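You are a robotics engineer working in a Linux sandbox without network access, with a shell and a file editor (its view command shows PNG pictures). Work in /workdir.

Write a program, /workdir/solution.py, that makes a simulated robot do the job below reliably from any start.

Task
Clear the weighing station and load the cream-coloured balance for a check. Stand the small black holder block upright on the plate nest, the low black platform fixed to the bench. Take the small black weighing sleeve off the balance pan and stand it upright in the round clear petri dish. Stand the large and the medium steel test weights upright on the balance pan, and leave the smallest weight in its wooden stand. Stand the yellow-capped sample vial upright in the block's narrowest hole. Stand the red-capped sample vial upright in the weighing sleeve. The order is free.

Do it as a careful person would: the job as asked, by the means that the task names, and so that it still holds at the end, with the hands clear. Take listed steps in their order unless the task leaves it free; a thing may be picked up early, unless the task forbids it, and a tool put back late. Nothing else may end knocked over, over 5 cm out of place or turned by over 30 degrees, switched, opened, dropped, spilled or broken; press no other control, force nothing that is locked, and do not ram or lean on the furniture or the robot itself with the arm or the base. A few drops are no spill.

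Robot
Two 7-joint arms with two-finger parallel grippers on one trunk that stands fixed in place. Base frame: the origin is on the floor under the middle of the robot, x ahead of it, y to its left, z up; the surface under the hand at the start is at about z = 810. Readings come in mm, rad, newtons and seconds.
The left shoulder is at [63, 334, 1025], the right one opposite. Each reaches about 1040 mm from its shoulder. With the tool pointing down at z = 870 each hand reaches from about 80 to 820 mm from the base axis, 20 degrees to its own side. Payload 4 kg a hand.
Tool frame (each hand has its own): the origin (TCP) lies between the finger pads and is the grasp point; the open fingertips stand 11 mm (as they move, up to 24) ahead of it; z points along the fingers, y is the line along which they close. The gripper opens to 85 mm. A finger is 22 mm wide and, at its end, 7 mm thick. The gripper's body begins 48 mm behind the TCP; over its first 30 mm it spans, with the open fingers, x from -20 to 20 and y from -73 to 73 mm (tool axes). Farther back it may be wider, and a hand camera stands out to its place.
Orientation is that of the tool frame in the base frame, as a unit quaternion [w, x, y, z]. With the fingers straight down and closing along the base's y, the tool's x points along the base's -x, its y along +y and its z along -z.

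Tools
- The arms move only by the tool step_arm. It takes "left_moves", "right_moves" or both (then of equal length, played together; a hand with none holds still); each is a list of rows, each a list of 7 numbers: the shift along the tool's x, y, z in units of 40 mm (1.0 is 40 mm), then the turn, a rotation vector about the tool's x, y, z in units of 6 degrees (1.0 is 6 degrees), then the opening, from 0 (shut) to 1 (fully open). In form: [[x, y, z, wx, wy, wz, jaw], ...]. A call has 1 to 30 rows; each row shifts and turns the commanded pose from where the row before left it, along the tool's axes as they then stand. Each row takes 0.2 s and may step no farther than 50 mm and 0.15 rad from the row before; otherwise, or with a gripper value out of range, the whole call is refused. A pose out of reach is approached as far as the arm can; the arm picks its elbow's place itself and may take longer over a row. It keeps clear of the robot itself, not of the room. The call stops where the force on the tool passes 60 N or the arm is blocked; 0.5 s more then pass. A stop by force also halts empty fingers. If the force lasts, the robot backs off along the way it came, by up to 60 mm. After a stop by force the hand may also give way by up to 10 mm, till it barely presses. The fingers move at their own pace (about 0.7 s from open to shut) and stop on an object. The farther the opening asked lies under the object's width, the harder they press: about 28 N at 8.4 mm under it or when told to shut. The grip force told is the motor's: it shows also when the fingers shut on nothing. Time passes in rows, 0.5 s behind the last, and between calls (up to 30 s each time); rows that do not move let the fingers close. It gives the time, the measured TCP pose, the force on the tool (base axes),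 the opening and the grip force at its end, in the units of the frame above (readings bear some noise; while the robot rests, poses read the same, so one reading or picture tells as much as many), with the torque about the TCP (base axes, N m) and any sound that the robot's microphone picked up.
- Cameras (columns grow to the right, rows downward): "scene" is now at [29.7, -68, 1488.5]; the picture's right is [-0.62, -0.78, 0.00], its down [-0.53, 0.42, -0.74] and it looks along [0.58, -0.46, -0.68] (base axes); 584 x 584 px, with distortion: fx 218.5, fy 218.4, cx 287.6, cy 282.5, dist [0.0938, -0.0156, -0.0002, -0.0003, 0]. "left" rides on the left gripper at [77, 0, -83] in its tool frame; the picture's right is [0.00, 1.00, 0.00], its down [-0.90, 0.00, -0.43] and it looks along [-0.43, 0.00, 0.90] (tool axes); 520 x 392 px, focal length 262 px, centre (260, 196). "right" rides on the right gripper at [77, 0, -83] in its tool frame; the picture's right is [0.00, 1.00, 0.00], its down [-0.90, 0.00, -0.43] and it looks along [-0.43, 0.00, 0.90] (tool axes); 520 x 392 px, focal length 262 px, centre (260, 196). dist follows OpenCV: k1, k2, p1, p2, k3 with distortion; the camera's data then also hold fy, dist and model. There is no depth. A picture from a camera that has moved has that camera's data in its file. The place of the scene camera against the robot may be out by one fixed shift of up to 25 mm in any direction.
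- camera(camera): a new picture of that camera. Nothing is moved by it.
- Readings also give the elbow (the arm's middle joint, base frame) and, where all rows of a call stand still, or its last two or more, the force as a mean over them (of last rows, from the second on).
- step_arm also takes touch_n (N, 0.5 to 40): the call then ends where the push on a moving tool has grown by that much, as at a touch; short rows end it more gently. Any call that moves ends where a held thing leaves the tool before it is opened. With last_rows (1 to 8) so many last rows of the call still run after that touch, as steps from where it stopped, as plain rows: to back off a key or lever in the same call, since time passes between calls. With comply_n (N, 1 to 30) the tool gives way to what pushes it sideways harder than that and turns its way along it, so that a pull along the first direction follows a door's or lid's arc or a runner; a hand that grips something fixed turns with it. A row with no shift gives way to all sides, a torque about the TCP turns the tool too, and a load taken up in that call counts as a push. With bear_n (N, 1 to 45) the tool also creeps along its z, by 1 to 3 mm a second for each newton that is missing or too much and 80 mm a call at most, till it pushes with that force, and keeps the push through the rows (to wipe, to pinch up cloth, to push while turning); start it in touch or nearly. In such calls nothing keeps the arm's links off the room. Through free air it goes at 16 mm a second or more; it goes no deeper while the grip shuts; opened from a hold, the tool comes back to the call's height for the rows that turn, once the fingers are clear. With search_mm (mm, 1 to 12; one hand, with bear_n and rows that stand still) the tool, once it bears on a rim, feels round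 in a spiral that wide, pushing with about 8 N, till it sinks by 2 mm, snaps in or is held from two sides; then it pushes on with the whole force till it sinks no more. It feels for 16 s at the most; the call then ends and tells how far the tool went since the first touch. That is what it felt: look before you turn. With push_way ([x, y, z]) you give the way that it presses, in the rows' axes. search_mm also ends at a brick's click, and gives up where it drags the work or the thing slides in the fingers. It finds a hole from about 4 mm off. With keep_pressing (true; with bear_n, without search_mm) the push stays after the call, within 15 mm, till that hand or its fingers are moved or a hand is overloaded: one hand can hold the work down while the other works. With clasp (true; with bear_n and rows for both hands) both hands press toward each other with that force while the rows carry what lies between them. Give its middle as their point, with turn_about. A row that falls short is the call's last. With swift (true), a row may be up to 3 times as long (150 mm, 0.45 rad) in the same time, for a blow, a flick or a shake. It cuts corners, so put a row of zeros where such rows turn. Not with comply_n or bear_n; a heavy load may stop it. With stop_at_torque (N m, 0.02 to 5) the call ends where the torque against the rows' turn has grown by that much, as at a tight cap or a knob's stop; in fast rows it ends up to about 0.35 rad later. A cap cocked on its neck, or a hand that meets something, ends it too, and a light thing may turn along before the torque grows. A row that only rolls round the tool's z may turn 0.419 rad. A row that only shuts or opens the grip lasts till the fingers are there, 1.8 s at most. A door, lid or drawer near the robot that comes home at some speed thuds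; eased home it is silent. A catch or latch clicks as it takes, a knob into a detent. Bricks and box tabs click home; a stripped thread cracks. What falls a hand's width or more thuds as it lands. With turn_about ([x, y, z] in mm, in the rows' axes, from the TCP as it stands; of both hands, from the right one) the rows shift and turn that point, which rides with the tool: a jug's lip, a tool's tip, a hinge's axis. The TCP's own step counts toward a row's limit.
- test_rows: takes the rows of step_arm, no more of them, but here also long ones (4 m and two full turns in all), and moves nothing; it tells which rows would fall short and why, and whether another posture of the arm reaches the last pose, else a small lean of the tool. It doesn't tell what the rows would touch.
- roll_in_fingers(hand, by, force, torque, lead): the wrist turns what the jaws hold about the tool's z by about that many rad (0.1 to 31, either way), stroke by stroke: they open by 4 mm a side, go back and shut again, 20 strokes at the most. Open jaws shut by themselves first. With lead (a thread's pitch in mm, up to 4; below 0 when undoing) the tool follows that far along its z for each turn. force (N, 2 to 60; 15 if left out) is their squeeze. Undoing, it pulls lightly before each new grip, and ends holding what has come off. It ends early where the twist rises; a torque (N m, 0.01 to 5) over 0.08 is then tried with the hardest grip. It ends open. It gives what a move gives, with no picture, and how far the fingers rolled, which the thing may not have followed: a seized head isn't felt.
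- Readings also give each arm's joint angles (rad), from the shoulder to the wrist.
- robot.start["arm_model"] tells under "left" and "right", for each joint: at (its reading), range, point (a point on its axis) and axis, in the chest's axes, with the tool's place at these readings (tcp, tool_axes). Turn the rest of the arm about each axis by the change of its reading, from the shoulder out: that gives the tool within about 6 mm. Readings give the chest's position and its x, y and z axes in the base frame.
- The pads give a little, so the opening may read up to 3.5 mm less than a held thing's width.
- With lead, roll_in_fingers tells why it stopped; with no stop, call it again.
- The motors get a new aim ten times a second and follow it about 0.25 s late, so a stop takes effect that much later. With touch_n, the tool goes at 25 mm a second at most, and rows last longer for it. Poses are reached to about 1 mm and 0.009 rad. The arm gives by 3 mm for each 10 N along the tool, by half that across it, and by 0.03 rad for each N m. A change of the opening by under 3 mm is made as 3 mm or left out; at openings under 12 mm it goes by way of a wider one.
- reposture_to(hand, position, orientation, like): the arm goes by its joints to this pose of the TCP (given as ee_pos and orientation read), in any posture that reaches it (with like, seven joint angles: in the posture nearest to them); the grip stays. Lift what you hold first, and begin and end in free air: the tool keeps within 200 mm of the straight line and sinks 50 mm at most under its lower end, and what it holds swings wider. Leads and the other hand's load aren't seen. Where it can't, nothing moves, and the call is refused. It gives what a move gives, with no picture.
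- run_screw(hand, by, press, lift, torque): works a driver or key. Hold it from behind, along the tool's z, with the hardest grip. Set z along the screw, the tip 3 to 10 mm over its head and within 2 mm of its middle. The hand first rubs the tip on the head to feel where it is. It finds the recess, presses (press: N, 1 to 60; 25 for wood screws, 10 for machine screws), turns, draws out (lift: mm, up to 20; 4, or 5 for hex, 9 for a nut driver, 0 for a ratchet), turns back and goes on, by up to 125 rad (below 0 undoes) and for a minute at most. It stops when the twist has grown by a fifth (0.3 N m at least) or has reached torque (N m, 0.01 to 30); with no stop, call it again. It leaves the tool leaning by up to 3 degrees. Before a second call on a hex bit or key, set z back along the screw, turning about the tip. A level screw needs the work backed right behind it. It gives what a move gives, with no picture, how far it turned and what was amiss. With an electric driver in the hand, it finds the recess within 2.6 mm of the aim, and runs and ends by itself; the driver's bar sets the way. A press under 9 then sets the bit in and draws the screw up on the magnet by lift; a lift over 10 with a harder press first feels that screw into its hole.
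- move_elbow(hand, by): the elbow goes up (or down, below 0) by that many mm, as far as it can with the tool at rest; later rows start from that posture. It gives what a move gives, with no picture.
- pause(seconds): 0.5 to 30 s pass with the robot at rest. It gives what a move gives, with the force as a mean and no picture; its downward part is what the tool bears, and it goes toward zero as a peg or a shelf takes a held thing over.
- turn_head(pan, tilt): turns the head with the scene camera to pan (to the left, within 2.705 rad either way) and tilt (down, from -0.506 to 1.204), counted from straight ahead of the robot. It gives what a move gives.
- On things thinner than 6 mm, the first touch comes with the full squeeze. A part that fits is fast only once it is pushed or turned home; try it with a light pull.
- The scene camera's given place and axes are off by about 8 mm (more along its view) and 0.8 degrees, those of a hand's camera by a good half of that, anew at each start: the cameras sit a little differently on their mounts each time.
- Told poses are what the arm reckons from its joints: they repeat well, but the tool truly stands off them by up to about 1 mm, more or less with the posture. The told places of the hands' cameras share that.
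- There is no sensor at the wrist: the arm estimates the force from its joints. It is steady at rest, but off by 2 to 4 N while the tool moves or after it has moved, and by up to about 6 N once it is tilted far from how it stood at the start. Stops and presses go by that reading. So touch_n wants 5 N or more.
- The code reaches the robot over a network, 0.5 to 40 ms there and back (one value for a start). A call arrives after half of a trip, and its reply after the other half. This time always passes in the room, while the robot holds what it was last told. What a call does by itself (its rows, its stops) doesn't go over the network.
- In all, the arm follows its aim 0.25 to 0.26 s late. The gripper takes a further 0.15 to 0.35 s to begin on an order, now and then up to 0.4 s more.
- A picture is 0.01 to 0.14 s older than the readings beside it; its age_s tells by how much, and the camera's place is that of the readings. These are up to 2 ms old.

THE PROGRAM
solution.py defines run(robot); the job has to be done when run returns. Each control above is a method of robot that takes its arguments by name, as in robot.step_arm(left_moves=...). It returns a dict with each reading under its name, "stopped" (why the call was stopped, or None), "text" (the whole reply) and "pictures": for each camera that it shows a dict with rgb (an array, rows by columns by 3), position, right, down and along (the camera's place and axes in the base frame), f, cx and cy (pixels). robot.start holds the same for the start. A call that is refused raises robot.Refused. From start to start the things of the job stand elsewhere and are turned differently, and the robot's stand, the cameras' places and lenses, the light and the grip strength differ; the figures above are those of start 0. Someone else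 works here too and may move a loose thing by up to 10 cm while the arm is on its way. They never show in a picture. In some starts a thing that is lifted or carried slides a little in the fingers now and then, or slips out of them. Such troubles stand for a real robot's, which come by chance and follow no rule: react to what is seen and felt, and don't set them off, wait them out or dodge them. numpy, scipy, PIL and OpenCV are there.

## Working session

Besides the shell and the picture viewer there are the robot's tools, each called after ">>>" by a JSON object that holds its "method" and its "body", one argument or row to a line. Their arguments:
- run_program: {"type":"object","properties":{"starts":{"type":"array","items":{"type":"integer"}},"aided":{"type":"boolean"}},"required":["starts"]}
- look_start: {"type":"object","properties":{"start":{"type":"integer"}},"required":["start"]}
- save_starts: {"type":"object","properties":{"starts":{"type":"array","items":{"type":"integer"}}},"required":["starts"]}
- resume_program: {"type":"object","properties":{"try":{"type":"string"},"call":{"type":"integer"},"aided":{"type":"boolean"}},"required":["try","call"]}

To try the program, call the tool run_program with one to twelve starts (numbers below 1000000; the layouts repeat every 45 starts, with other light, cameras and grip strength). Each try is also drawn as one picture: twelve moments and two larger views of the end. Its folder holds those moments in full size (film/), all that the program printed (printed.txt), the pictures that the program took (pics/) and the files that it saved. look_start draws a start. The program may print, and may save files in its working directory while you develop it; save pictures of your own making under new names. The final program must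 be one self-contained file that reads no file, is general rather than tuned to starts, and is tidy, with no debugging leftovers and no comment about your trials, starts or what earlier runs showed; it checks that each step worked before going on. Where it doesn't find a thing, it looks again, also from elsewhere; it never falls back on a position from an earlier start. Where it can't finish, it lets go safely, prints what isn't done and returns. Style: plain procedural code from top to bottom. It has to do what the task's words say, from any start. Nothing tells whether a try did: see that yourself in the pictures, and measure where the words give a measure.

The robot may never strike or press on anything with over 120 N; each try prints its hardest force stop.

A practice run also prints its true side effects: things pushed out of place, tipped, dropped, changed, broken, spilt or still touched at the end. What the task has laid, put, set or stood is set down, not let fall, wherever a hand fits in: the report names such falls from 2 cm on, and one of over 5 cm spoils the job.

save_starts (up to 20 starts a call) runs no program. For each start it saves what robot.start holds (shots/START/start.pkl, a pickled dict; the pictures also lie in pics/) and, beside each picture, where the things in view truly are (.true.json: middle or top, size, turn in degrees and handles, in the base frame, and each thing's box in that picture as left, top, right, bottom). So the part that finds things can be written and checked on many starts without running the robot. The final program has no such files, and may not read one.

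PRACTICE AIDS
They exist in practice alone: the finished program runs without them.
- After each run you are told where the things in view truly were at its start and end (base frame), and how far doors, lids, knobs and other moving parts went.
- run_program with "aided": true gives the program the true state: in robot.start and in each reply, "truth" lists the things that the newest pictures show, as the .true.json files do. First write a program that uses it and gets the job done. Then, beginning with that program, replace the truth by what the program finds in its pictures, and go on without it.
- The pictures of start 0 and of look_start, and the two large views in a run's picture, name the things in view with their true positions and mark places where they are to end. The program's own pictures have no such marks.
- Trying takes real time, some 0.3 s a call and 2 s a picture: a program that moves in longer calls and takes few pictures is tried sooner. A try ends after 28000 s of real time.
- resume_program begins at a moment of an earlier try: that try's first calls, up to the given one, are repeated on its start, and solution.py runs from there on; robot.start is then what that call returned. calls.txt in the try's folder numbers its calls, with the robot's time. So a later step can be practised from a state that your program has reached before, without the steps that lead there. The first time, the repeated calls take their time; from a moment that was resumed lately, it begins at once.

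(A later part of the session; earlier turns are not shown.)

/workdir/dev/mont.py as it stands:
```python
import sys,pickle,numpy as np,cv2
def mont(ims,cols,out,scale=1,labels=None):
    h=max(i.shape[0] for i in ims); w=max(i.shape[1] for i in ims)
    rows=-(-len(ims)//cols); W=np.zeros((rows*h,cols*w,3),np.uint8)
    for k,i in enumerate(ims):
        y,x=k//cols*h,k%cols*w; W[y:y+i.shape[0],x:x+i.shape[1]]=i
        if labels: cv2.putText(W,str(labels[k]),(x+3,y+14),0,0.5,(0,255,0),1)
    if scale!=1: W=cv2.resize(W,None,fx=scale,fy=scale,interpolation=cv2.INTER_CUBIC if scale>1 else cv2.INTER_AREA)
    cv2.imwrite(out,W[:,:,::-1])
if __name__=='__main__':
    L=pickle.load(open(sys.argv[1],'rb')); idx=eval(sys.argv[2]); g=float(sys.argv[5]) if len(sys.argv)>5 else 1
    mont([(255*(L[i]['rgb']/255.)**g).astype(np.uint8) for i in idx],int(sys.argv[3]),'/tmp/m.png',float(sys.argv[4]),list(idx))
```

```bash
cd /workdir; cat src/70_find.py src/80_search.py
```

```text
# ---------------------------------------------------------------- outlines and matching them to pictures

GREY, RED, YELLOW = 0, 1, 2
DARKER, EITHER, LIGHTER, THIN, GLINT, PLAIN = -1, 0, 1, 2, 3, 4


def ring(radius, z, count, layer, inside, centre=(0, 0), arc=180, facing=0, flank=False):
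    """Outline rows (x, y, z, normal x, normal y, layer, look of the inner side, breadth, on the flank)."""
    angles = np.radians(facing + arc * ((np.arange(count) + 0.5) * 2 / count - 1))
    return [[centre[0] + radius * c, centre[1] + radius * s, z, c, s, layer, inside, 0, flank]
            for c, s in zip(np.cos(angles), np.sin(angles))]


def edge(start, end, z, count, layer, inside, breadth=0.0):
    """A straight outline with its inner side on the left."""
    dx, dy = unit(np.subtract(end, start))
    return [[*point, z, dy, -dx, layer, inside, breadth, False] for point in np.linspace(start, end, 2 * count + 1)[1::2]]


def box(x0, x1, y0, y1, z, count, layer, inside):
    corners = [(x0, y0), (x1, y0), (x1, y1), (x0, y1), (x0, y0)]
    return [row for start, end in zip(corners, corners[1:]) for row in edge(start, end, z, count, layer, inside)]


def flanks(radius, low, high, count, layer, inside):
    """The two sides of an upright cylinder that is seen from +x."""
    return [[0, side * radius, z, 0, side, layer, inside, 0, True] for z in np.linspace(low, high, count) for side in (-1, 1)]


def sides(radius, start, end, count, layer, inside, breadth=0.0):
    """The two sides of a cylinder that lies along x and is seen from +z."""
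    return (edge((start, -radius), (end, -radius), 0, count, layer, inside, breadth)
            + edge((end, radius), (start, radius), 0, count, layer, inside, breadth))


def hoop(radius, x, outward, count, layer, inside, breadth=0.0, arc=(5, 40)):
    """Two near parts of a circle round that cylinder."""
    return [[x, side * radius * np.sin(angle), radius * np.cos(angle), outward, 0, layer, inside, breadth, False]
            for angle in np.radians(np.linspace(*arc, count)) for side in (-1, 1)]


def vial_outline(colour):
    rows = ring(3.2, 46, 10, colour, DARKER) + ring(6.6, 46, 12, colour, LIGHTER, arc=100, facing=180) + ring(6.6, 40.4, 7, colour, LIGHTER, arc=75)
    return rows + (ring(3.2, 46, 6, GREY, LIGHTER) if colour == RED else ring(6.6, 46, 12, GREY, LIGHTER))


def weight_outline(radius, height):
    return (ring(0.88 * radius, 0.955 * height, 18, GREY, GLINT, arc=125, facing=180)
            + ring(0.88 * radius, 0.955 * height, 6, GREY, EITHER, arc=55) + ring(0.98 * radius, 0.71 * height, 8, GREY, GLINT, arc=80)
            + ring(radius, 0, 6, GREY, DARKER, arc=80, flank=True) + flanks(radius, 2, 0.5 * height, 4, GREY, DARKER))


def lying_vial_outline(colour):
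    return (sides(6.6, 17, 22.5, 4, colour, LIGHTER) + hoop(6.6, 16.5, -1, 3, colour, LIGHTER) + hoop(6.6, 23, 1, 2, colour, LIGHTER)
            + sides(7.3, -19, 2, 5, GREY, LIGHTER) + hoop(7.5, -19, 1, 2, colour, LIGHTER))


def lying_weight_outline(radius, height):
    return (sides(0.85 * radius, -0.5 * height, 0.24 * height, 6, GREY, LIGHTER, 0.35 * radius)
            + hoop(radius, -0.51 * height, -1, 3, GREY, LIGHTER, 1.2) + hoop(radius, 0.255 * height, 1, 3, GREY, LIGHTER, 1.5, (32, 55))
            + sides(0.35 * radius, 0.28 * height, 0.35 * height, 2, GREY, LIGHTER, 2)
            + hoop(0.75 * radius, 0.37 * height, -1, 2, GREY, LIGHTER, 1.5, (35, 55)) + hoop(0.75 * radius, 0.5 * height, 1, 2, GREY, LIGHTER, 1.5))


OUTLINES = {name: np.array(rows, np.float32) for name, rows in {
    "block": (ring(8.0, 51.0, 14, GREY, DARKER, NARROW_HOLE) + ring(10.8, 51.0, 16, GREY, DARKER, (7.5, -7.2))
              + ring(4.1, 51.0, 8, GREY, DARKER, (14.0, 14.8)) + ring(4.1, 51.0, 8, GREY, DARKER, (-12.7, -13.4))
              + box(-22.8, 22.8, -25.3, 25.3, 52.0, 6, GREY, EITHER)),
    "sleeve": (ring(8.6, 21.2, 24, GREY, DARKER) + ring(12.3, 0.5, 12, GREY, EITHER, arc=110)
               + flanks(9.75, 8, 18, 3, GREY, DARKER)),
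    "filled sleeve": (ring(8.2, 22, 10, GREY, LIGHTER, arc=60) + ring(12.3, 0.5, 12, GREY, EITHER, arc=100)
                      + flanks(9.75, 6, 20, 5, GREY, DARKER)),
    "large weight": weight_outline(11, 39),
    "medium weight": weight_outline(9, 30),
    "yellow vial": vial_outline(YELLOW),
    "red vial": vial_outline(RED),
    "lying sleeve": (sides(9.75, -6.5, 11, 5, GREY, DARKER) + sides(12.3, -10.5, -8.5, 3, GREY, DARKER) + sides(5.5, -5, 9, 3, GREY, LIGHTER, 3)
                     + hoop(9.75, 11, 1, 3, GREY, EITHER, arc=(10, 65)) + hoop(12.3, -11, -1, 3, GREY, EITHER, arc=(10, 65))
                     + hoop(11.8, -8.2, 1, 3, GREY, DARKER, arc=(72, 88)) + hoop(9.75, 2, 1, 5, GREY, PLAIN, 4, (5, 60))),
    "lying large weight": lying_weight_outline(11, 39),
    "lying medium weight": lying_weight_outline(9, 30),
    "lying yellow vial": lying_vial_outline(YELLOW),
    "lying red vial": lying_vial_outline(RED),
    "dish": ring(43.4, 13.4, 32, GREY, THIN) + ring(44.0, 4.0, 16, GREY, THIN),
    "bench": (box(109, 214, -295, -190, BENCH_Z, 5, YELLOW, LIGHTER) + box(118, 205, -286, -199, BENCH_Z, 5, YELLOW, DARKER)
              + box(255.5, 335.5, 431, 495, PAN_Z, 4, GREY, DARKER)
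              + edge((226, 397), (360, 397), 856, 8, GREY, LIGHTER) + edge((360, 531), (226, 531), 856, 8, GREY, LIGHTER)
              + ring(6, NEST_Z, 6, GREY, LIGHTER, (14, 14)) + ring(6, NEST_Z, 6, GREY, LIGHTER, (-14, -14))),
}.items()}
ROUND = [name for name in OUTLINES if name not in ("block", "bench") and "lying" not in name]
AXIS_HEIGHT = {"lying " + name: min(shape["radius"], 11.3) for name, shape in SHAPES.items() if name not in ("block", "dish")}


def outline_axes(name, turns, rays):
    """The outline's axes at each place; that of a round thing is turned about its own axis to face the camera."""
    x = unit(rays * [1, 1, 0]) if name in ROUND else axes_of(turns, 0)[..., 0]
    z = unit(rays - x * (rays * x).sum(1, keepdims=True)) if name in AXIS_HEIGHT else 0 * x + [0, 0, 1]
    return np.stack([x, np.cross(z, x), z], -1)


def match(views, name, places, spread=0.0, masked=True):
    """How well the outline fits the pictures at each place (x, y, z, turn): about 0 for not at all, 1 at best."""
    outline = OUTLINES[name]
    layer, inside, breadth, flank = outline[:, 5:].T
    count, places = len(outline), places + [0, 0, AXIS_HEIGHT.get(name, 0), 0]
    total, support = np.zeros(len(places)), np.zeros(len(places))
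    for view in views:
        eye, axes = camera_of(view)
        tops = places[:, :3] + [0, 0, outline[:, 2].max()]
        depth = (tops - eye) @ axes[:, 2]
        rows = np.arange(len(places))
        if name != "bench":
            uv = pixels(view, eye, axes, tops)
            rows = rows[(depth > 60) & (abs(uv - view["centre"]) < view["centre"] + 10).all(1)]
            rows = rows[~hidden(eye, tops[rows])]
        else:
            depth = np.full(len(places), 1.15 * (eye[2] - BENCH_Z))
        if not len(rows):
            continue
        blur = np.clip(0.55 * spread * view["f"] / np.median(depth[rows]), 0.5, 4)
        layers = cv2.GaussianBlur(layers_of(view), (0, 0), blur)
        for chunk in np.array_split(rows, 1 + len(rows) // 1000):
            ray = eye - places[chunk, :3]
            basis = (axes.T @ outline_axes(name, places[chunk, 3], ray)).astype(np.float32)
            middle = basis @ outline[:, :3].T - (ray @ axes)[:, :, None].astype(np.float32)
            reach = np.maximum(spread, 1.2 * depth[chunk] / view["f"]).astype(np.float32)
            outward = basis[:, :, :2] @ outline[:, 3:5].T * np.maximum(reach[:, None, None], breadth)
            seen = np.concatenate([middle - outward, middle + outward, middle], 2)
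            u, v = (np.float32(view["centre"][i]) + np.float32(view["f"]) * seen[:, i] / np.maximum(seen[:, 2], 1) for i in (0, 1))
            values = cv2.remap(layers, u, v, cv2.INTER_LINEAR)[:, np.arange(3 * count), np.tile(layer, 3).astype(int)]
            inner, outer, on = values[:, :count], values[:, count:2 * count], values[:, 2 * count:]
            step = np.select([inside == THIN, inside == GLINT, inside == EITHER, inside == PLAIN],
                             [3 * abs(on - (inner + outer) / 2) - abs(inner - outer) / 2, np.maximum(inner, on) - outer,
                              abs(inner - outer), 0.06 - abs(inner - on) - abs(outer - on)],
                             inside * (inner - outer))
            area = open_area(view) if masked else np.ones_like(open_area(view))
            free = cv2.remap(area, u[:, count:2 * count].copy(), v[:, count:2 * count].copy(), cv2.INTER_NEAREST)
            slant = np.clip((np.hypot(ray[:, 0], ray[:, 1]) / abs(ray[:, 2]) - 0.1) / 0.25, 0, 1)
            shown = free * np.where(flank, slant[:, None], 1)
            total[chunk] += (shown * step / (abs(step) + 0.2)).sum(1) / count
            support[chunk] += shown.sum(1) / count
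    return total / (support + 0.25)


def climb(views, name, place, steps, masked=True):
    """Improve a place by trying its neighbours at ever smaller distances; `steps` are the first ones."""
    steps = np.array(steps, float)
    offsets = np.array(np.meshgrid(*[[-2, -1, 0, 1, 2] if step else [0] for step in steps])).reshape(4, -1).T
    while True:
        places = place + offsets * steps
        scores = match(views, name, places, 0.8 * steps[0], masked)
        place = places[scores.argmax()]
        if steps[0] < 0.15:
            return place, scores.max()
        steps /= 2


def best_near(views, name, place, reach, masked=True):
    """The best place within `reach` of the given one, and its score."""
    offsets = np.arange(-reach, reach + 0.1, 1.0)
    turns = [0] if name in ROUND else np.arange(-9, 10, 3.0)
    places = place + np.array(np.meshgrid(offsets, offsets, [0], turns)).reshape(4, -1).T
    best = places[match(views, name, places, 0.8, masked).argmax()]
    return climb(views, name, best, [0.5, 0.5, 0, 0 if name in ROUND else 1.5], masked)


def find_tape(views):
    """The middle and the turn of the square of yellow tape, from a plan of the bench top."""
    x, y = np.meshgrid(np.arange(0, 1600, 3.0), np.arange(-1400, 1400, 3.0))
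    floor = np.dstack([x, y, np.full_like(x, BENCH_Z)])
    total, support = 0, 0.3
    for view in views:
        uv = pixels(view, *camera_of(view), floor)
        yellow = cv2.morphologyEx(cv2.GaussianBlur(layers_of(view)[..., YELLOW], (0, 0), 0.8), cv2.MORPH_TOPHAT, np.ones((15, 15)))
        free = sample(open_area(view), uv)
        total, support = total + free * np.minimum(sample(yellow, uv), 0.35), support + free
    plan, best = (total / support).astype(np.float32), (-np.inf, None)
    cells = np.dstack(np.meshgrid(*[np.arange(-90, 91, 3.0)] * 2))
    for turn in np.arange(0, 90, 3.0):
        out = abs(abs(turned(cells, -turn)).max(-1) - 48)
        kernel = (out < 4) / (out < 4).sum() - (abs(out - 12) < 4) / (abs(out - 12) < 4).sum()
        _, score, _, (column, row) = cv2.minMaxLoc(cv2.filter2D(plan, -1, kernel))
        if score > best[0]:
            best = (score, np.array([x[row, column], y[row, column], turn]))
    return best[1]


def fit_bench(views):
    """The bench frame (x, y, turn) that fits the pictures best, and its score."""
    tape = find_tape(views)
    turns = (tape[2] + np.arange(0, 360, 90)[:, None] + np.arange(-5, 5.1, 0.4)).ravel()
    places = np.array([[*(tape[:2] - turned([161.5, -242.5], turn)), 0, turn] for turn in turns])
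    place, score = climb(views, "bench", places[match(views, "bench", places, 4).argmax()], [2.4, 2.4, 0, 0.3])
    return np.array([place[0], place[1], wrap(place[3])]), score


# ---------------------------------------------------------------- finding the loose things

# The least score at which an outline counts as seen.
LEAST = {"block": 0.25, "dish": 0.18, "large weight": 0.24, "medium weight": 0.24, "sleeve": 0.34, "filled sleeve": 0.38,
         "red vial": 0.2, "yellow vial": 0.18, "lying sleeve": 0.27, "lying large weight": 0.34, "lying medium weight": 0.34,
         "lying red vial": 0.33, "lying yellow vial": 0.33}
RIVAL = {"large weight": "medium weight", "medium weight": "large weight"}

# In the bench frame: the corners of the area searched, points that cover it, and places that are easily hidden.
WORK_AREA = np.array([[-166, -300], [480, 588]])
SURVEY = [(-70, 500), (-40, 330), (-70, 150), (-40, -60), (130, -130), (300, -80), (340, 110), (150, 100),
          (140, 290), (330, 290), (280, 470), (110, 540)]
NOOKS = [(40, 565), (170, 500), (45, 435), (-80, 500), (30, 150), (-50, 120), (140, 380), (300, 560), (420, 330), (420, 60)]


def middle_of(name, thing):
    return corners_of(name, thing).mean(0)


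def outline_of(name, thing):
    vial = state["things"].get("red vial")
    if thing["lying"]:
        return "lying " + name
    if name == "sleeve" and vial and not vial["lying"] and apart(vial["at"], thing["at"]) < 5:
        return "filled sleeve"
    return name


def measure(name, thing, views, reach=7, masked=True):
    """How surely the views show the thing near this place (1 is just enough), and where exactly."""
    outline = outline_of(name, thing)
    place, score = best_near(views, outline, np.r_[thing["at"], thing["turn"]], reach, masked)
    return score / LEAST[outline], dict(thing, at=place[:3], turn=place[3])


def forget(name):
    if name in state["things"]:
        state["lost"][name] = state["things"].pop(name)["at"]


def resting_spots(name, centre, radius, step):
    """A grid of points around the centre on which the thing could rest."""
    offsets = np.arange(-radius, radius + 0.1, step)
    spots = np.column_stack([a.ravel() for a in np.meshgrid(offsets, offsets)])
    spots = spots[apart(spots, [0, 0]) <= radius] + centre[:2]
    spots = surface_under(spots[((to_bench(spots) > WORK_AREA[0]) & (to_bench(spots) < WORK_AREA[1])).all(1)])
    for other, thing in state["things"].items():
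        if "dish" not in (name, other) and other != name:
            spots = spots[apart(spots, thing["at"]) > 0.7 * (SHAPES[name]["radius"] + SHAPES[other]["radius"])]
    return spots[np.isfinite(spots[:, 2])]


def guesses(name, views, centre, radius, lying):
    """The few places around the centre where the thing's outline fits best."""
    outline = "lying " + name if lying else name
    step, turns = (3.0, np.zeros(1)) if outline in ROUND else (4.0, np.arange(0, 360, 15.0))
    spots = resting_spots(name, centre, radius, step)
    if outline not in OUTLINES or not len(spots):
        return []
    scores = np.array([match(views, outline, np.insert(spots, 3, turn, 1), 0.8 * step) for turn in turns])
    found = []
    for _ in range(5):
        row, column = np.unravel_index(scores.argmax(), scores.shape)
        found.append(dict(at=spots[column], turn=turns[row], lying=lying))
        scores[np.ix_(abs(wrap(turns - turns[row])) < 40, apart(spots, spots[column]) < 15)] = -1
    return found


def judge(name, thing, views, reach):
    """As measure, but a weight may turn out to lie, and is less sure where it looks more like the other one."""
    sureness, thing = measure(name, thing, views, reach)
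    if name in RIVAL and not thing["lying"] and sureness < 2:
        options = [measure(name, guess, views, 3) for guess in guesses(name, views, thing["at"], 16, True)[:3]]
        sureness, thing = max([(sureness, thing)] + options, key=lambda option: option[0] + 0.3 * (option[1]["lying"] and option[0] > 1.15))
    if name in RIVAL and RIVAL[name] not in state["things"]:
        sureness -= 2 * max(measure(RIVAL[name], thing, views, 5)[0] - sureness, 0)
    return sureness, thing


def track(name, views, test=measure):
    """Update a standing thing's place from the views, or count it as lost if they don't show it standing there."""
    sureness, thing = test(name, state["things"][name], views, 7)
    if sureness < 1 or thing["lying"]:
        forget(name)
        return False
    state["things"][name] = thing
    return True


def identify(name, views, centre, radius, postures=(False, True)):
    """Seek a thing around the centre in the views, and take a closer look at what seems to be it."""
    things = state["things"]
    options = [thing for lying in postures for thing in guesses(name, views, centre, radius, lying)]
    if "vial" in name and HOLDERS[name][0] in things:
        options.append(dict(at=seat(name), turn=0.0, lying=False))
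    if name == "sleeve" and "red vial" in things:
        options.append(dict(things["red vial"], at=surface_under(things["red vial"]["at"][None])[0]))
    options = sorted((judge(name, thing, views, 3) for thing in options), key=lambda option: -option[0])
    for sureness, thing in options[:2]:
        if sureness > 0.85 and (sureness < 2 or thing["lying"]):
            closer = look_at(middle_of(name, thing), 170, 2)
            sureness, thing = judge(name, thing, closer or views, 7)
        if sureness > 1.15:
            things[name] = thing
            state["lost"].pop(name, None)
            return


def missing():
    return [name for name in SHAPES if name in state["lost"]]


def search_around(point, names):
    views = look_at(point, 260, 2)
    for name in names:
        identify(name, views, point, 150)
    return views


def survey():
    return [view for x, y in SURVEY for view in look_at(from_bench([x, y, BENCH_Z + 20]), 300)]


def identify_all(views, postures):
    for name in missing():
        identify(name, views, from_bench(WORK_AREA.mean(0)), 560, postures)


def search_nooks():
    for x, y in NOOKS + SURVEY:
        if missing():
            search_around(from_bench([x, y, BENCH_Z + 20]), missing())
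    state["lost"].clear()


def find_lost():
    """Look for lost things where they were last, and after their neighbours; then all over the bench and into every nook."""
    sought = []
    while any(name not in sought for name in missing()):
        name = next(name for name in missing() if name not in sought)
        point = state["lost"][name] + [0, 0, 15]
        neighbours = [other for other, thing in state["things"].items() if apart(thing["at"], point) < 140 and other not in sought]
        views = search_around(point, [name])
        for other in neighbours if views else []:
            track(other, views)
        sought.append(name)
    if missing():
        identify_all(survey(), (False, True))
    search_nooks()


def find_bench():
    """Find the station from above with one hand's camera, and with the other's if that fails."""
    views = []
    for hand in ("right", "left") if state["robot"].start["head pan, tilt"][0] < 0.3 else ("left", "right"):
        state["parked"][hand] = False
        for direction in (45, 5, -35):
            swing(hand, high_pose(hand, direction * SIDE[hand], 620, 40))
            views.append(look(hand))
        calibrate(hand)
        state["bench"], score = fit_bench(views)
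        if score > 0.24:
            return True
        park(hand)
    return False


def find_everything():
    views = survey()
    for hand in SIDE:
        calibrate(hand)
    place, _ = climb(views, "bench", np.insert(state["bench"], 2, 0), [1.6, 1.6, 0, 0.2])
    state["bench"] = place[[0, 1, 3]]
    identify_all(views, (False,))
    search_nooks()
```

```bash
cd /workdir; cat src/90_job.py; cat dev/build.sh dev/wrap.py
```

```text
# ---------------------------------------------------------------- picking up and setting down

def first_free(hand, pose, offsets, gap):
    """The pose shifted by the first of the offsets (up, back) that leaves the arm some ease and room."""
    options = np.array([shifted(pose, up, back) for up, back in offsets])
    good = (strain(hand, options) < 0.97) & (clearance(hand, options, gap, load=load_of(hand)) > 7)
    return options[good.argmax() if good.any() else -1]


def headroom(name, thing, pose):
    """How far the hand must rise from the pose for its fingers to be well over the thing."""
    tilt = np.radians(pose[4])
    tips = pose[2] - FINGER_LENGTH * np.cos(tilt) - FINGER_HALF * abs(np.sin(tilt))
    return corners_of(name, thing)[:, 2].max() + 10 - tips


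def let_go(hand, gap, rise):
    set_fingers(hand, gap)
    state["held"] = None
    move(hand, shifted(pose_now(hand), rise), step=10)


def pick_up(name, plan):
    """Close in on the thing, looking again on the way, and grip it; True if it is in the hand."""
    hand, pick, planned = plan["hand"], plan["pick"], state["things"][name]
    over, views = headroom(name, planned, pick), []
    start = first_free(hand, pick, [(over + 45, 45), (over + 45, 0), (over + 25, 30), (over + 15, 0), (over, 0)], plan["gap"])
    set_fingers(hand, plan["gap"])
    if not travel(hand, start):
        return False
    for _ in range(2):
        views.append(look(hand))
        if not (planned["lying"] or track(name, views[-1:]) and track(name, views)):
            return False
        thing = state["things"][name]
        heading = plan["pick"][3] + thing["turn"] - planned["turn"]
        pick = poses_holding(hand, thing["at"], [heading], pick[4], plan["hold"])[0]
        if not move(hand, shifted(pick, over), step=5, rest=1, touch_n=12):
            move(hand, shifted(pose_now(hand), 30), step=10)
            return False
    if not move(hand, pick, step=4, rest=1, touch_n=12):
        move(hand, shifted(pose_now(hand), over), step=10)
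        return False
    set_fingers(hand, 0.0)
    if abs(finger_gap(hand) - SHAPES[name]["width"]) > 6:
        let_go(hand, plan["gap"], over)
        return False
    at, axes = tool_frame(hand)
    plan["place_hold"] = (plan["place_hold"] + (thing["at"] - at) @ axes - plan["hold"]) * [1, 0, 1]
    state["held"] = dict(name=name, hand=hand, load=(corners_of(name, thing) - at) @ axes, turn=thing["turn"] - heading)
    del state["things"][name]
    move(hand, shifted(pose_now(hand), 15), step=5)
    return True


def touch_down(hand, level, force=6):
    """Go down toward the level until the load twice meets something at one height."""
    goal, last = shifted(pose_now(hand), level - pose_now(hand)[2]), np.inf
    for _ in range(5):
        move(hand, goal, step=1.5, touch_n=force)
        height = pose_now(hand)[2]
        if not state["reading"]["stopped"] or last - height < 1.2 or not still_held(hand):
            return
        last = height
        move(hand, shifted(pose_now(hand), 2.5))


def stir_in(hand, rim):
    """Sink a vial slowly on a small helix, so that it slips off the hole's chamfer; True if it went in."""
    if not (move(hand, shifted(rim, 12), step=1.5, touch_n=6) and move_exactly(hand, shifted(rim, 12))):
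        return False
    angles = np.radians(60 * np.arange(60))
    path = rim[:3] + np.column_stack([1.8 * np.cos(angles), 1.8 * np.sin(angles), np.linspace(12, -4.5, 60)])
    path[-1, :2] = rim[:2]
    at, axes = tool_frame(hand)
    return play(hand, [np.r_[step @ axes / 40, 0, 0, 0] for step in np.diff([at, *path], axis=0)], touch_n=6)


def aim_at_holder(name, plan):
    """Look at the holder and at a vial in the fingers, and correct the plan; False if the holder is gone."""
    view = look(plan["hand"])
    if not (still_held(plan["hand"]) and track(HOLDERS[name][0], [view])):
        return False
    if "vial" in name:
        vial = dict(at=view["at"] + view["axes"] @ plan["place_hold"], turn=0.0, lying=False)
        sureness, vial = measure(name, vial, [view], masked=False)
        if sureness > 1:
            plan["place_hold"] = (vial["at"] - view["at"]) @ view["axes"]
    plan["target"] = seat(name)
    return True


def bring_over(name, plan, depth):
    """Bring the load over its target; the pose at which it should rest there, or None."""
    hand, place = plan["hand"], plan["place"]
    if plan["final"] and name in HOLDERS:
        offsets = [(depth + up, share * (15 + 1.3 * place[4])) for share in (1, 0.7, 0.4) for up in (28, 50, 75)]
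        if not (travel(hand, first_free(hand, place, offsets, finger_gap(hand))) and aim_at_holder(name, plan)):
            return None
    place = poses_holding(hand, plan["target"], [place[3]], plan["place_tilt"], plan["place_hold"])[0]
    over = first_free(hand, place, [(depth + 28, 0), (depth + 16, 0)], finger_gap(hand))
    return place if travel(hand, over) and move_exactly(hand, over) and still_held(hand) else None


def lower_load(name, plan):
    """Lower the load onto its target, a vial into its hole; True once it rests there."""
    hand, depth = plan["hand"], HOLDERS[name][2] if plan["final"] and name in HOLDERS else 0
    misses = 0
    while misses < 2:
        place = bring_over(name, plan, depth)
        if place is None:
            return False
        if not depth or stir_in(hand, shifted(place, depth)):
            touch_down(hand, place[2] - 10)
            if depth and pose_now(hand)[2] > place[2] + 5:
                touch_down(hand, place[2] - 10, 12)
            if not depth or pose_now(hand)[2] < place[2] + 14:
                return still_held(hand)
        slid = max(pose_now(hand)[2] - place[2] - depth - 0.4, 0)
        plan["place_hold"] = plan["place_hold"] - np.array([0, 0, slid]) @ tool_frame(hand)[1]
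        misses += 0.5 if slid > 2 else 1
        if not (still_held(hand) and move(hand, shifted(pose_now(hand), 20), step=4)):
            return False
    return False


def set_down(name, plan):
    """Carry the load to the plan's target, let go once it rests there, and see that it stands."""
    hand = plan["hand"]
    if lower_load(name, plan):
        thing = dict(at=plan["target"], turn=state["held"]["turn"] + plan["place"][3], lying=plan["lying"])
        let_go(hand, plan["gap"], max(headroom(name, thing, pose_now(hand)), 10))
        state["things"][name] = thing
        views = [look(hand)]
        if plan["lying"]:
            forget(name)
        else:
            track(name, views)
        if plan["final"] and name in ("sleeve", "yellow vial"):
            track(HOLDERS[name][0], views)


def carry(name, plan):
    """Move one thing as planned; if it can't be set down there, stand it on a free spot of the bench."""
    hand, origin = plan["hand"], state["things"][name]["at"]
    state["tries"][name] += 1
    if not pick_up(name, plan):
        state["failed"].append(dict(hand=hand, pose=plan["pick"]))
        forget(name)
        return
    if still_held(hand):
        set_down(name, plan)
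    if state["held"] and still_held(hand):
        state["failed"].append(dict(hand=hand, pose=plan["place"]))
        spots = [spot for spot in free_spots(name, pose_now(hand)) if all(apart(spot, at) > 160 for at in state["lost"].values())]
        for spot in spots[:12] + [origin]:
            aside = best_place(name, [dict(plan, final=False)], [spot])
            if np.isfinite(aside["cost"]) and state["held"] and still_held(hand):
                set_down(name, aside)
    if state["held"]:
        if still_held(hand):
            touch_down(hand, BENCH_Z)
            let_go(hand, plan["gap"], 50)
        else:
            let_go(hand, 0.0, 40)
        state["lost"][name] = np.r_[pose_now(hand)[:2], BENCH_Z]


# ---------------------------------------------------------------- the job

def begin(robot):
    """Raise and park both arms, and learn from their first pictures how the hand cameras sit."""
    state.clear()
    state.update({"robot": robot, "reading": robot.start, "bench": None, "things": {}, "lost": dict.fromkeys(SHAPES),
                  "held": None, "failed": [], "tries": dict.fromkeys(SHAPES, 0), "heading": {}, "gap": dict.fromkeys(SIDE, OPEN),
                  "parked": dict.fromkeys(SIDE, False), "mount": {}, "finger views": {"left": [], "right": []}})
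    for hand in SIDE:
        view_of(hand, robot.start["pictures"][hand])
        spin = np.degrees(robot.start[hand + "_joint angles"][6])
        state["heading"][hand] = bearing(hand, tool_frame(hand)[0]) - SIDE[hand] * spin
    for hand in SIDE:
        move(hand, high_pose(hand, bearing(hand, pose_now(hand))))
        look(hand)
        park(hand)
        look(hand)
        calibrate(hand)


def check_work():
    """Look at every thing again from two sides; what isn't where it should be counts as lost."""
    things = state["things"]
    for names in (("dish", "red vial", "sleeve"), ("block", "yellow vial"), ("large weight", "medium weight")):
        placed = [name for name in names if in_place(name)]
        views = look_at(np.mean([middle_of(name, things[name]) for name in placed], 0), 190, 2) if placed else []
        for name in placed if views else []:
            track(name, views, judge)


def run(robot):
    begin(robot)
    if not find_bench():
        print("Nothing is done: the weighing station was not found.")
        return
    find_everything()
    checked = False
    for _ in range(40):
        name, plan = next_carry()
        if name:
            carry(name, plan)
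        elif checked:
            break
        else:
            check_work()
        checked = not name
        find_lost()
    for hand in SIDE:
        park(hand)
    undone = [name + (" is not in its place" if name in state["things"] else " was not found") for name in SHAPES if not in_place(name)]
    print("Not done: " + "; ".join(undone) + "." if undone else "Everything is in its place.")
#!/bin/bash
cd /workdir
if [ "$1" = final ]; then cat src/[1-9]*.py > solution.py
else cat src/[1-9]*.py dev/wrap.py $1 > solution.py; fi
python3 -c "import ast;ast.parse(open('/workdir/solution.py').read())"


# ======================= development wrapper
import pickle, time, traceback, types
LOG = open("log.txt", "w"); SHOTS = []; TRUTH = {}
def fmt(a):
    if isinstance(a, (np.ndarray, list, tuple)) and len(a) and not isinstance(a[0], (str, dict)): return str(np.round(np.array(a, float), 1).tolist()).replace(" ", "")
    if isinstance(a, (float, np.floating)): return "%.2f" % a
    return str(a)
def note(*a):
    print("## t%.0f p%d" % (state["reading"]["time"], len(SHOTS) - 1), *[fmt(x) for x in a], file=LOG, flush=True)
def spy(robot):
    n = [0]
    def hook(name):
        def call(**k):
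            n[0] += 1
            try: r = getattr(robot, name)(**k)
            except robot.Refused as e:
                print(n[0], name, "REFUSED", e, file=LOG, flush=True); raise
            if name == "camera":
                SHOTS.append(dict(call=n[0], truth=r.get("truth"), cam=k["camera"]))
                return r
            if name == "pause": return r
            h = k.get("hand") or ("left" if "left_moves" in k else "right")
            rows = k.get(h + "_moves")
            if rows is None or any(any(x[:6]) for x in rows) or len(rows) > 1 or r["stopped"]:
                extra = [l for l in r["text"].split("\n") if not l.startswith(("time", "left", "right", "chest", "head"))]
                print(n[0], name[:4], h[0], len(rows or []), "t%.1f" % r["time"], fmt(r[h + "_ee_pos"]), "F", fmt(r[h + "_contact_force"]), "gap", r[h + "_finger_gap"], r[h + "_grip_force"],
                      "q", fmt(r[h + "_joint angles"]), (r["stopped"] or "")[:110], " | ".join(l for l in extra if not l.startswith("stopped"))[:200], file=LOG, flush=True)
            return r
        return call
    return types.SimpleNamespace(start=robot.start, Refused=robot.Refused, **{m: hook(m) for m in ("step_arm", "camera", "pause", "reposture_to", "move_elbow", "test_rows")})
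_look = look
def look(hand):
    v = _look(hand); SHOTS[-1].update({k: x for k, x in v.items() if k != "rgb"}); v["truth"] = SHOTS[-1]["truth"]; v["index"] = len(SHOTS) - 1
    SHOTS[-1]["time"] = state["reading"]["time"]; SHOTS[-1]["held"] = state["held"] and state["held"]["name"]
    return v
KEY = {'block': 'vial holder block', 'sleeve': 'weighing sleeve', 'large weight': 'hundred gram test weight', 'medium weight': 'fifty gram test weight', 'red vial': 'sample vial', 'yellow vial': 'sample vial', 'dish': 'petri dish'}
def err(name, thing, views):
    c = [t for t in views[-1].get("truth") or [] if t["name"] == KEY[name]]
    if not c: return ""
    m = middle_of(name, thing); t = min(c, key=lambda t: apart(t.get("centre", t.get("top")), m))
    return "err" + fmt(m[:2] - np.array(t.get("centre", t.get("top"))[:2])) + (" tilt %s" % t["tilt"] if t.get("tilt") else "") + (" dturn %.1f" % wrap(thing["turn"] - t["yaw"]) if name == "block" else "")
def traced(fn, before=None, after=None):
    f = globals()[fn]
    def g(*a, **k):
        if before: note(">", fn, *before(*a, **k))
        r = f(*a, **k)
        if after: note("<", fn, *after(r, *a, **k))
        return r
    globals()[fn] = g
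_measure = measure
def measure(name, thing, views, reach=7, masked=True):
    s, t = _measure(name, thing, views, reach, masked)
    if reach == 7 or s > 0.85 and reach == 3: note("  measure", outline_of(name, t), "views", len(views), "r", reach, "sure", s, "bench", to_bench(t["at"]), "shift", t["at"][:2] - thing["at"][:2], err(name, t, views), "" if masked else "in hand")
    return s, t
track.__defaults__ = (measure,)
traced("carry", lambda n, p: (n, p["hand"], "pick", p["pick"], "place", p["place"], "cost", p["cost"], "final", p["final"], "gap", p["gap"]))
traced("pick_up", None, lambda r, n, p: (r, finger_gap(p["hand"])))
traced("set_down", None, lambda r, n, p: (n, "held", bool(state["held"]), finger_gap(p["hand"])))
traced("touch_down", None, lambda r, h, l, *a: (pose_now(h)[2] - l - 10,))
traced("stir_in", None, lambda r, h, rim: (r, pose_now(h)[2] - rim[2]))
traced("forget", lambda n: (n,))
traced("identify", None, lambda r, n, *a: (n, n in state["things"]))
traced("fit_bench", None, lambda r, v: r)
traced("check_work", lambda: ())
traced("straighten_arm", lambda h: (h,))
traced("search_around", lambda p, n: (to_bench(p), n))
_travel, _route = travel, route
def travel(hand, goal):
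    r = _travel(hand, goal)
    if not r: note("TRAVEL FAILED", hand, goal, pose_now(hand))
    return r
def route(hand, start, goal, gap, load=None):
    r = _route(hand, start, goal, gap, load)
    if r is None: note("NO ROUTE", hand, start, goal)
    return r
_run = run
def run(robot):
    t = time.time()
    try: _run(spy(robot))
    except Exception: traceback.print_exc(); traceback.print_exc(file=LOG)
    keep = [{k: x for k, x in s.items() if k in ("call", "truth", "hand", "f", "centre", "at", "axes", "gap", "held", "time", "load")} for s in SHOTS]
    pickle.dump(dict(shots=keep, bench=state["bench"], mount=state["mount"], truth0=robot.start.get("truth")), open("shots.pkl", "wb"))
    print("sim %.0f s, cpu %.0f s, %d pictures, tries %s" % (state["reading"]["time"], time.process_time(), len(SHOTS), "".join(map(str, state["tries"].values()))))
```

```bash
cd /workdir; cat dev/exp_ins.py; grep -l search_mm -r old dev | head
```

```text
def play_frames(hand, frames, **options):
    at, axes = tool_frame(hand); rows = []
    for point, ahead in frames:
        rows.append(np.r_[axes.T @ (point - at) / 40, np.degrees(Rotation.from_matrix(axes.T @ ahead).as_rotvec()) / 6]); at, axes = point, ahead
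    return play(hand, rows, **options)
def hook(hand, rim, foot, way, lean=12.0, back=3.5, over=2.0):
    toward = turned([1.0, 0, 0], rim[3] + way); axis = np.cross([0, 0, 1.0], toward); edge_at = foot + 7.5 * toward
    def frame(lean, aside, up):
        R = Rotation.from_rotvec(np.radians(lean) * axis).as_matrix()
        return edge_at + aside * toward + [0, 0, up] + R @ (rim[:3] - edge_at), R @ axes_of(rim[3], rim[4])
    def go(a, b, n, **o): return play_frames(hand, [frame(*x) for x in np.linspace(a, b, n + 1)[1:]], **o)
    def height():
        at, axes = tool_frame(hand); return (at + axes @ axes_of(rim[3], rim[4]).T @ (edge_at - rim[:3]))[2] - edge_at[2]
    h0 = pose_now(hand)[2] - rim[2]
    go([0, 0, h0], [lean, -back, h0], 4)
    go([lean, -back, h0], [lean, -back, -5], int(h0 / 1.5) + 3, touch_n=6)
    z = height(); out = [z]
    if z < 0.5:
        go([lean, -back, z - 0.5], [lean, over, z - 2.5], 8); out.append(height())
        go([lean, over, z - 2.5], [0, over - 0.5, -5.5], 10, touch_n=10); out.append(height())
        ok = not state["reading"]["stopped"]
    else: ok = False
    if not ok: z = height(); go([lean / 2, 0, z + 5], [0, 0, z + 10], 1) if False else play_frames(hand, [frame(lean / 2, 0, z + 6), frame(0, 0, z + 10)])
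    return ok, out
def slow(hand, rim, rmax, force, per=6.0):
    if not move(hand, shifted(rim, 2.5), step=1.5, touch_n=6): return False
    rows = np.arange(90); angles = 2 * np.pi * rows / per
    radius = np.interp(rows, [0, 10, 28, 46, 64, 75, 89], [0, 0.6, rmax, 0.6, rmax, 1.2, 0])
    path = rim[:3] + np.column_stack([radius * np.cos(angles), radius * np.sin(angles), np.interp(rows, [0, 8, 64, 89], [2.5, 0.3, -2, -7])])
    at, axes = tool_frame(hand)
    return play(hand, [np.r_[step @ axes / 40, 0, 0, 0] for step in np.diff([at, *path], axis=0)], touch_n=force)
def vial_truth(h):
    v = look(h); t = min([t for t in v["truth"] if t["name"] == "sample vial"] or [dict(centre=[0, 0, 0])], key=lambda t: apart(t["centre"], pose_now(h)))
    return t.get("tilt")
_lower_load = lower_load
def lower_load(name, plan):
    if "vial" not in name or not plan["final"] or name in DONE: return _lower_load(name, plan)
    DONE.append(name); h, depth = plan["hand"], HOLDERS[name][2]; rng = np.random.default_rng(int(abs(plan["pick"][0]) * 10))
    for trial in range(NTRIALS):
        kind = KINDS[trial % len(KINDS)]; e = turned([2.0, 0], rng.uniform(0, 360))
        for attempt in range(6):
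            place = bring_over(name, plan, depth)
            if place is None: return False
            d = np.r_[turned(e, place[3]), 0] * (attempt == 0); rim = shifted(place, depth) + np.r_[d, 0, 0]; foot = plan["target"] + d + [0, 0, depth]
            if attempt: kind = ["stir", (90, 12, 2.5), "slow"][attempt % 3]
            if kind == "stir": ok, out = stir_in(h, rim), []
            elif kind == "slow": ok, out = slow(h, rim, 2.8, 7), []
            else: ok, out = hook(h, rim, foot, *kind)
            if ok: touch_down(h, place[2] - 10)
            rest = pose_now(h)[2] - place[2]
            note("TRIAL", name, "tilt", place[4], str(kind), attempt, e * (attempt == 0), ok, out, "rest", rest, "vialtilt", vial_truth(h), "gap", finger_gap(h))
            if not still_held(h): return False
            if ok and rest < 8: break
            move(h, shifted(pose_now(h), 20), step=4)
        else: return False
        if trial == NTRIALS - 1: return True
        set_fingers(h, 29.0); plan["place_hold"] = plan["hold"].copy(); track(HOLDERS[name][0], [look(h)]) if False else None
        p = pose_now(h); p[2] = poses_holding(h, plan["target"], [p[3]], plan["place_tilt"], plan["hold"])[0][2]; move_exactly(h, p); set_fingers(h, 0.0)
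        move(h, shifted(pose_now(h), depth + 22), step=4)
DONE = []; NTRIALS = 12; KINDS = ["slow", (90, 12, 2.0, 1.5)]
_begin = begin
def begin(robot):
    _begin(robot); state["tries"]["large weight"] = state["tries"]["medium weight"] = 9
def check_work(): pass
```

```bash
cd /workdir; cat dev/lt dev/sum.sh dev/show.py dev/off.py; dev/lt 023_start26 235 420 | head -60; ls runs/023_start26 | head -30
```

```text
#!/bin/bash
# lt run t0 t1 : notes between sim times, without the coarse candidates
grep '^##' /workdir/runs/$1/log.txt | awk -v a=$2 -v b=$3 '{t=substr($2,2)+0} t>=a && t<=b' | grep -v ' r 3 ' | sed -E 's/^## //; s/ +measure / /; s/ views ([0-9]+) r 7/ v\1/' | cut -c1-${4:-170}
#!/bin/bash
# compact summary of runs: dev/sum.sh 020
for d in /workdir/runs/$1_start*; do echo "== $(basename $d): $(tail -2 $d/printed.txt | tr '\n' ' ' | cut -c1-200)"
grep -E '^## .*(> carry|> forget|FAILED|NO ROUTE|stir_in False|pick_up False|straighten)|Traceback|REFUSED' $d/log.txt | sed -E 's/^## (t[0-9]+) p[0-9]+ /\1 /; s/ pick \[.*cost/ c/; s/ gap .*//; s/> carry //; s/final True//; s/final False/ASIDE/' | cut -c1-60 | tr '\n' ';'; echo; done
import sys; sys.path.insert(0,'/workdir/dev')
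from data import *; from mont import mont
d=sys.argv[1]; idx=eval(sys.argv[2]); cols=int(sys.argv[3]); sc=float(sys.argv[4]) if len(sys.argv)>4 else 1
files=sorted((f for f in glob.glob(d+'/pics/*.png') if not os.path.basename(f).startswith('000_')),key=lambda f:int(os.path.basename(f).split('_')[0]))
mont([(255*(cv2.imread(files[i])[:,:,::-1]/255.)**.8).astype(np.uint8) for i in idx],cols,'/tmp/m.png',sc,list(idx))
import sys,time; sys.path.insert(0,'/workdir/dev')
from data import *
from mont import mont
exec(''.join(open(f).read() for f in sorted(glob.glob('/workdir/src/[1-8]*.py'))))
np.set_printoptions(suppress=True,precision=2,linewidth=200)
NAMES = {"vial holder block": "block", "weighing sleeve": "sleeve", "petri dish": "dish", "hundred gram test weight": "large weight", "fifty gram test weight": "medium weight"}
def truth_of(v):
    if 'T' in v: return v['T']
    out={}
    for t in v['truth'] or []:
        n=NAMES.get(t['name']); p=np.array(t.get('centre',t.get('top',[0,0,0])),float)
        if t['name']=='sample vial':
            b=to_bench(p)
            if b[1]<-185 and b[0]<-80: continue
            uv=pixels(v,*camera_of(v),p+[0,0,20*(t.get('tilt',0)<45)])
            if not(12<uv[0]<508 and 12<uv[1]<380): continue
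            w=12 if t.get('tilt',0)>45 else 7
            pa=layers_of(v)[max(int(uv[1])-w,0):int(uv[1])+w+1,max(int(uv[0])-w,0):int(uv[0])+w+1]; pa=pa-np.median(layers_of(v)[::9,::9],(0,1))
            r,y=np.percentile(pa[...,1],85),np.percentile(pa[...,2],85)
            if max(r,y)<.12: continue
            n='red vial' if r>y else 'yellow vial'
        if n:
            z=t['foot_top_z'][0] if 'foot_top_z' in t else p[2]-(3 if n=='sleeve' else 4)
            out[n]=np.r_[p[:2],z,t['yaw'],t.get('tilt',0)]
    v['T']=out
    return out
def setup(d):
    D=load(d); state.clear(); V=D['shots']
    state.update({'bench':D['bench'],'mount':{},'things':{},'held':None,'failed':[],'parked':{'left':False,'right':False},'finger views':{},'D':D})
    for h in SIDE:
        rgb=np.ascontiguousarray(cv2.imread(f'{d}/pics/000_{h}.png')[:,:,::-1])
        state['finger views'][h]=[dict(hand=h,rgb=rgb,gap=85.2,f=V[0]['f'],centre=V[0]['centre'])]+[v for v in V[:18] if v['hand']==h and v['gap']>84.6]; calibrate(h)
    for v in V:
        if 'load' not in v:
            v['load']=None
            c=[t for t in v['truth'] if v['held'] and t['name']==KEY[v['held']]]
            if c:
                t=min(c,key=lambda t:np.linalg.norm(np.array(t.get('centre',t.get('top')))-v['at'])); p=t.get('centre',t.get('top'))
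                v['load']=(corners_of(v['held'],dict(at=np.r_[p[:2],t.get('foot_top_z',[p[2]-3])[0]],turn=t['yaw'],lying=False))-v['at'])@v['axes']
    return V
def overlay(v,name,place,half=40,size=256,g=.7,dots=True):
    eye,axes=camera_of(v); o=OUTLINES[name]; p=np.array(place[:3]); p=p+[0,0,AXIS_HEIGHT.get(name,0)]
    P=o[:,:3]@outline_axes(name,np.array([place[3]]),(eye-p)[None])[0].T+p; uv=pixels(v,eye,axes,P); c=uv.mean(0); k=size/2/(half*v['f']/((P.mean(0)-eye)@axes[:,2]))
    im=cv2.warpAffine(v['rgb'],np.array([[k,0,size/2-k*c[0]],[0,k,size/2-k*c[1]]]),(size,size),flags=cv2.INTER_CUBIC); im=(255*(im/255.)**g).astype(np.uint8)
    for q,r in zip((uv-c)*k+size/2,o) if dots else []: cv2.circle(im,tuple(int(round(a*4)) for a in q),4,{-1:(0,160,255),0:(0,255,0),1:(255,60,255),2:(255,255,0),3:(255,0,0),4:(255,255,255)}[int(r[6])],-1,cv2.LINE_AA,2)
    return im
t240 p28 sleeve v1 sure 1.50 bench [355.2,92.0,814.0] shift [-0.8,0.0] err[0.3,-0.2] 
t240 p28 dish v1 sure 1.66 bench [355.6,93.0,810.0] shift [-0.4,1.0] err[-0.3,0.8] 
t240 p28 < set_down sleeve held False 33.20
t240 p28 > carry block right pick [679.5,-479.0,861.4,-0.4,22.0] place [343.9,-711.3,890.4,-43.2,22.0] cost 0.08 final True gap 65.00
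t247 p29 block v1 sure 2.09 bench [336.5,234.7,810.0] shift [-0.4,-0.6] err[-0.4,-0.6] dturn 2.1 
t247 p29 block v1 sure 2.09 bench [336.5,234.7,810.0] shift [0.0,0.0] err[-0.4,-0.6] dturn 2.1 
t251 p30 block v1 sure 2.16 bench [337.4,234.8,810.0] shift [0.9,0.1] err[0.5,-0.5] dturn 0.2 
t251 p30 block v2 sure 2.29 bench [337.0,234.7,810.0] shift [-0.4,-0.1] err[0.1,-0.6] dturn 0.6 
t258 p30 < pick_up True 50.80
t261 p30 TRAVEL FAILED right [343.8,-711.2,918.7,-43.2,22.0] [679.2,-479.4,949.1,-0.6,22.1]
t261 p30 < set_down block held True 0.00
t262 p30 > search_around [332.4,235.9,825.0] ['block']
t293 p34 block v2 sure 0.43 bench [363.3,370.2,810.0] shift [-5.4,-7.9] err[117.3,91.0] tilt 90 dturn 175.1 
t311 p36 block v2 sure 0.50 bench [368.7,373.6,810.0] shift [4.0,-7.2] err[122.6,94.4] tilt 90 dturn -98.2 
t311 p36 < identify block False
calls.txt
film
film.png
log.txt
pics
printed.txt
shots.pkl
solution.py
```

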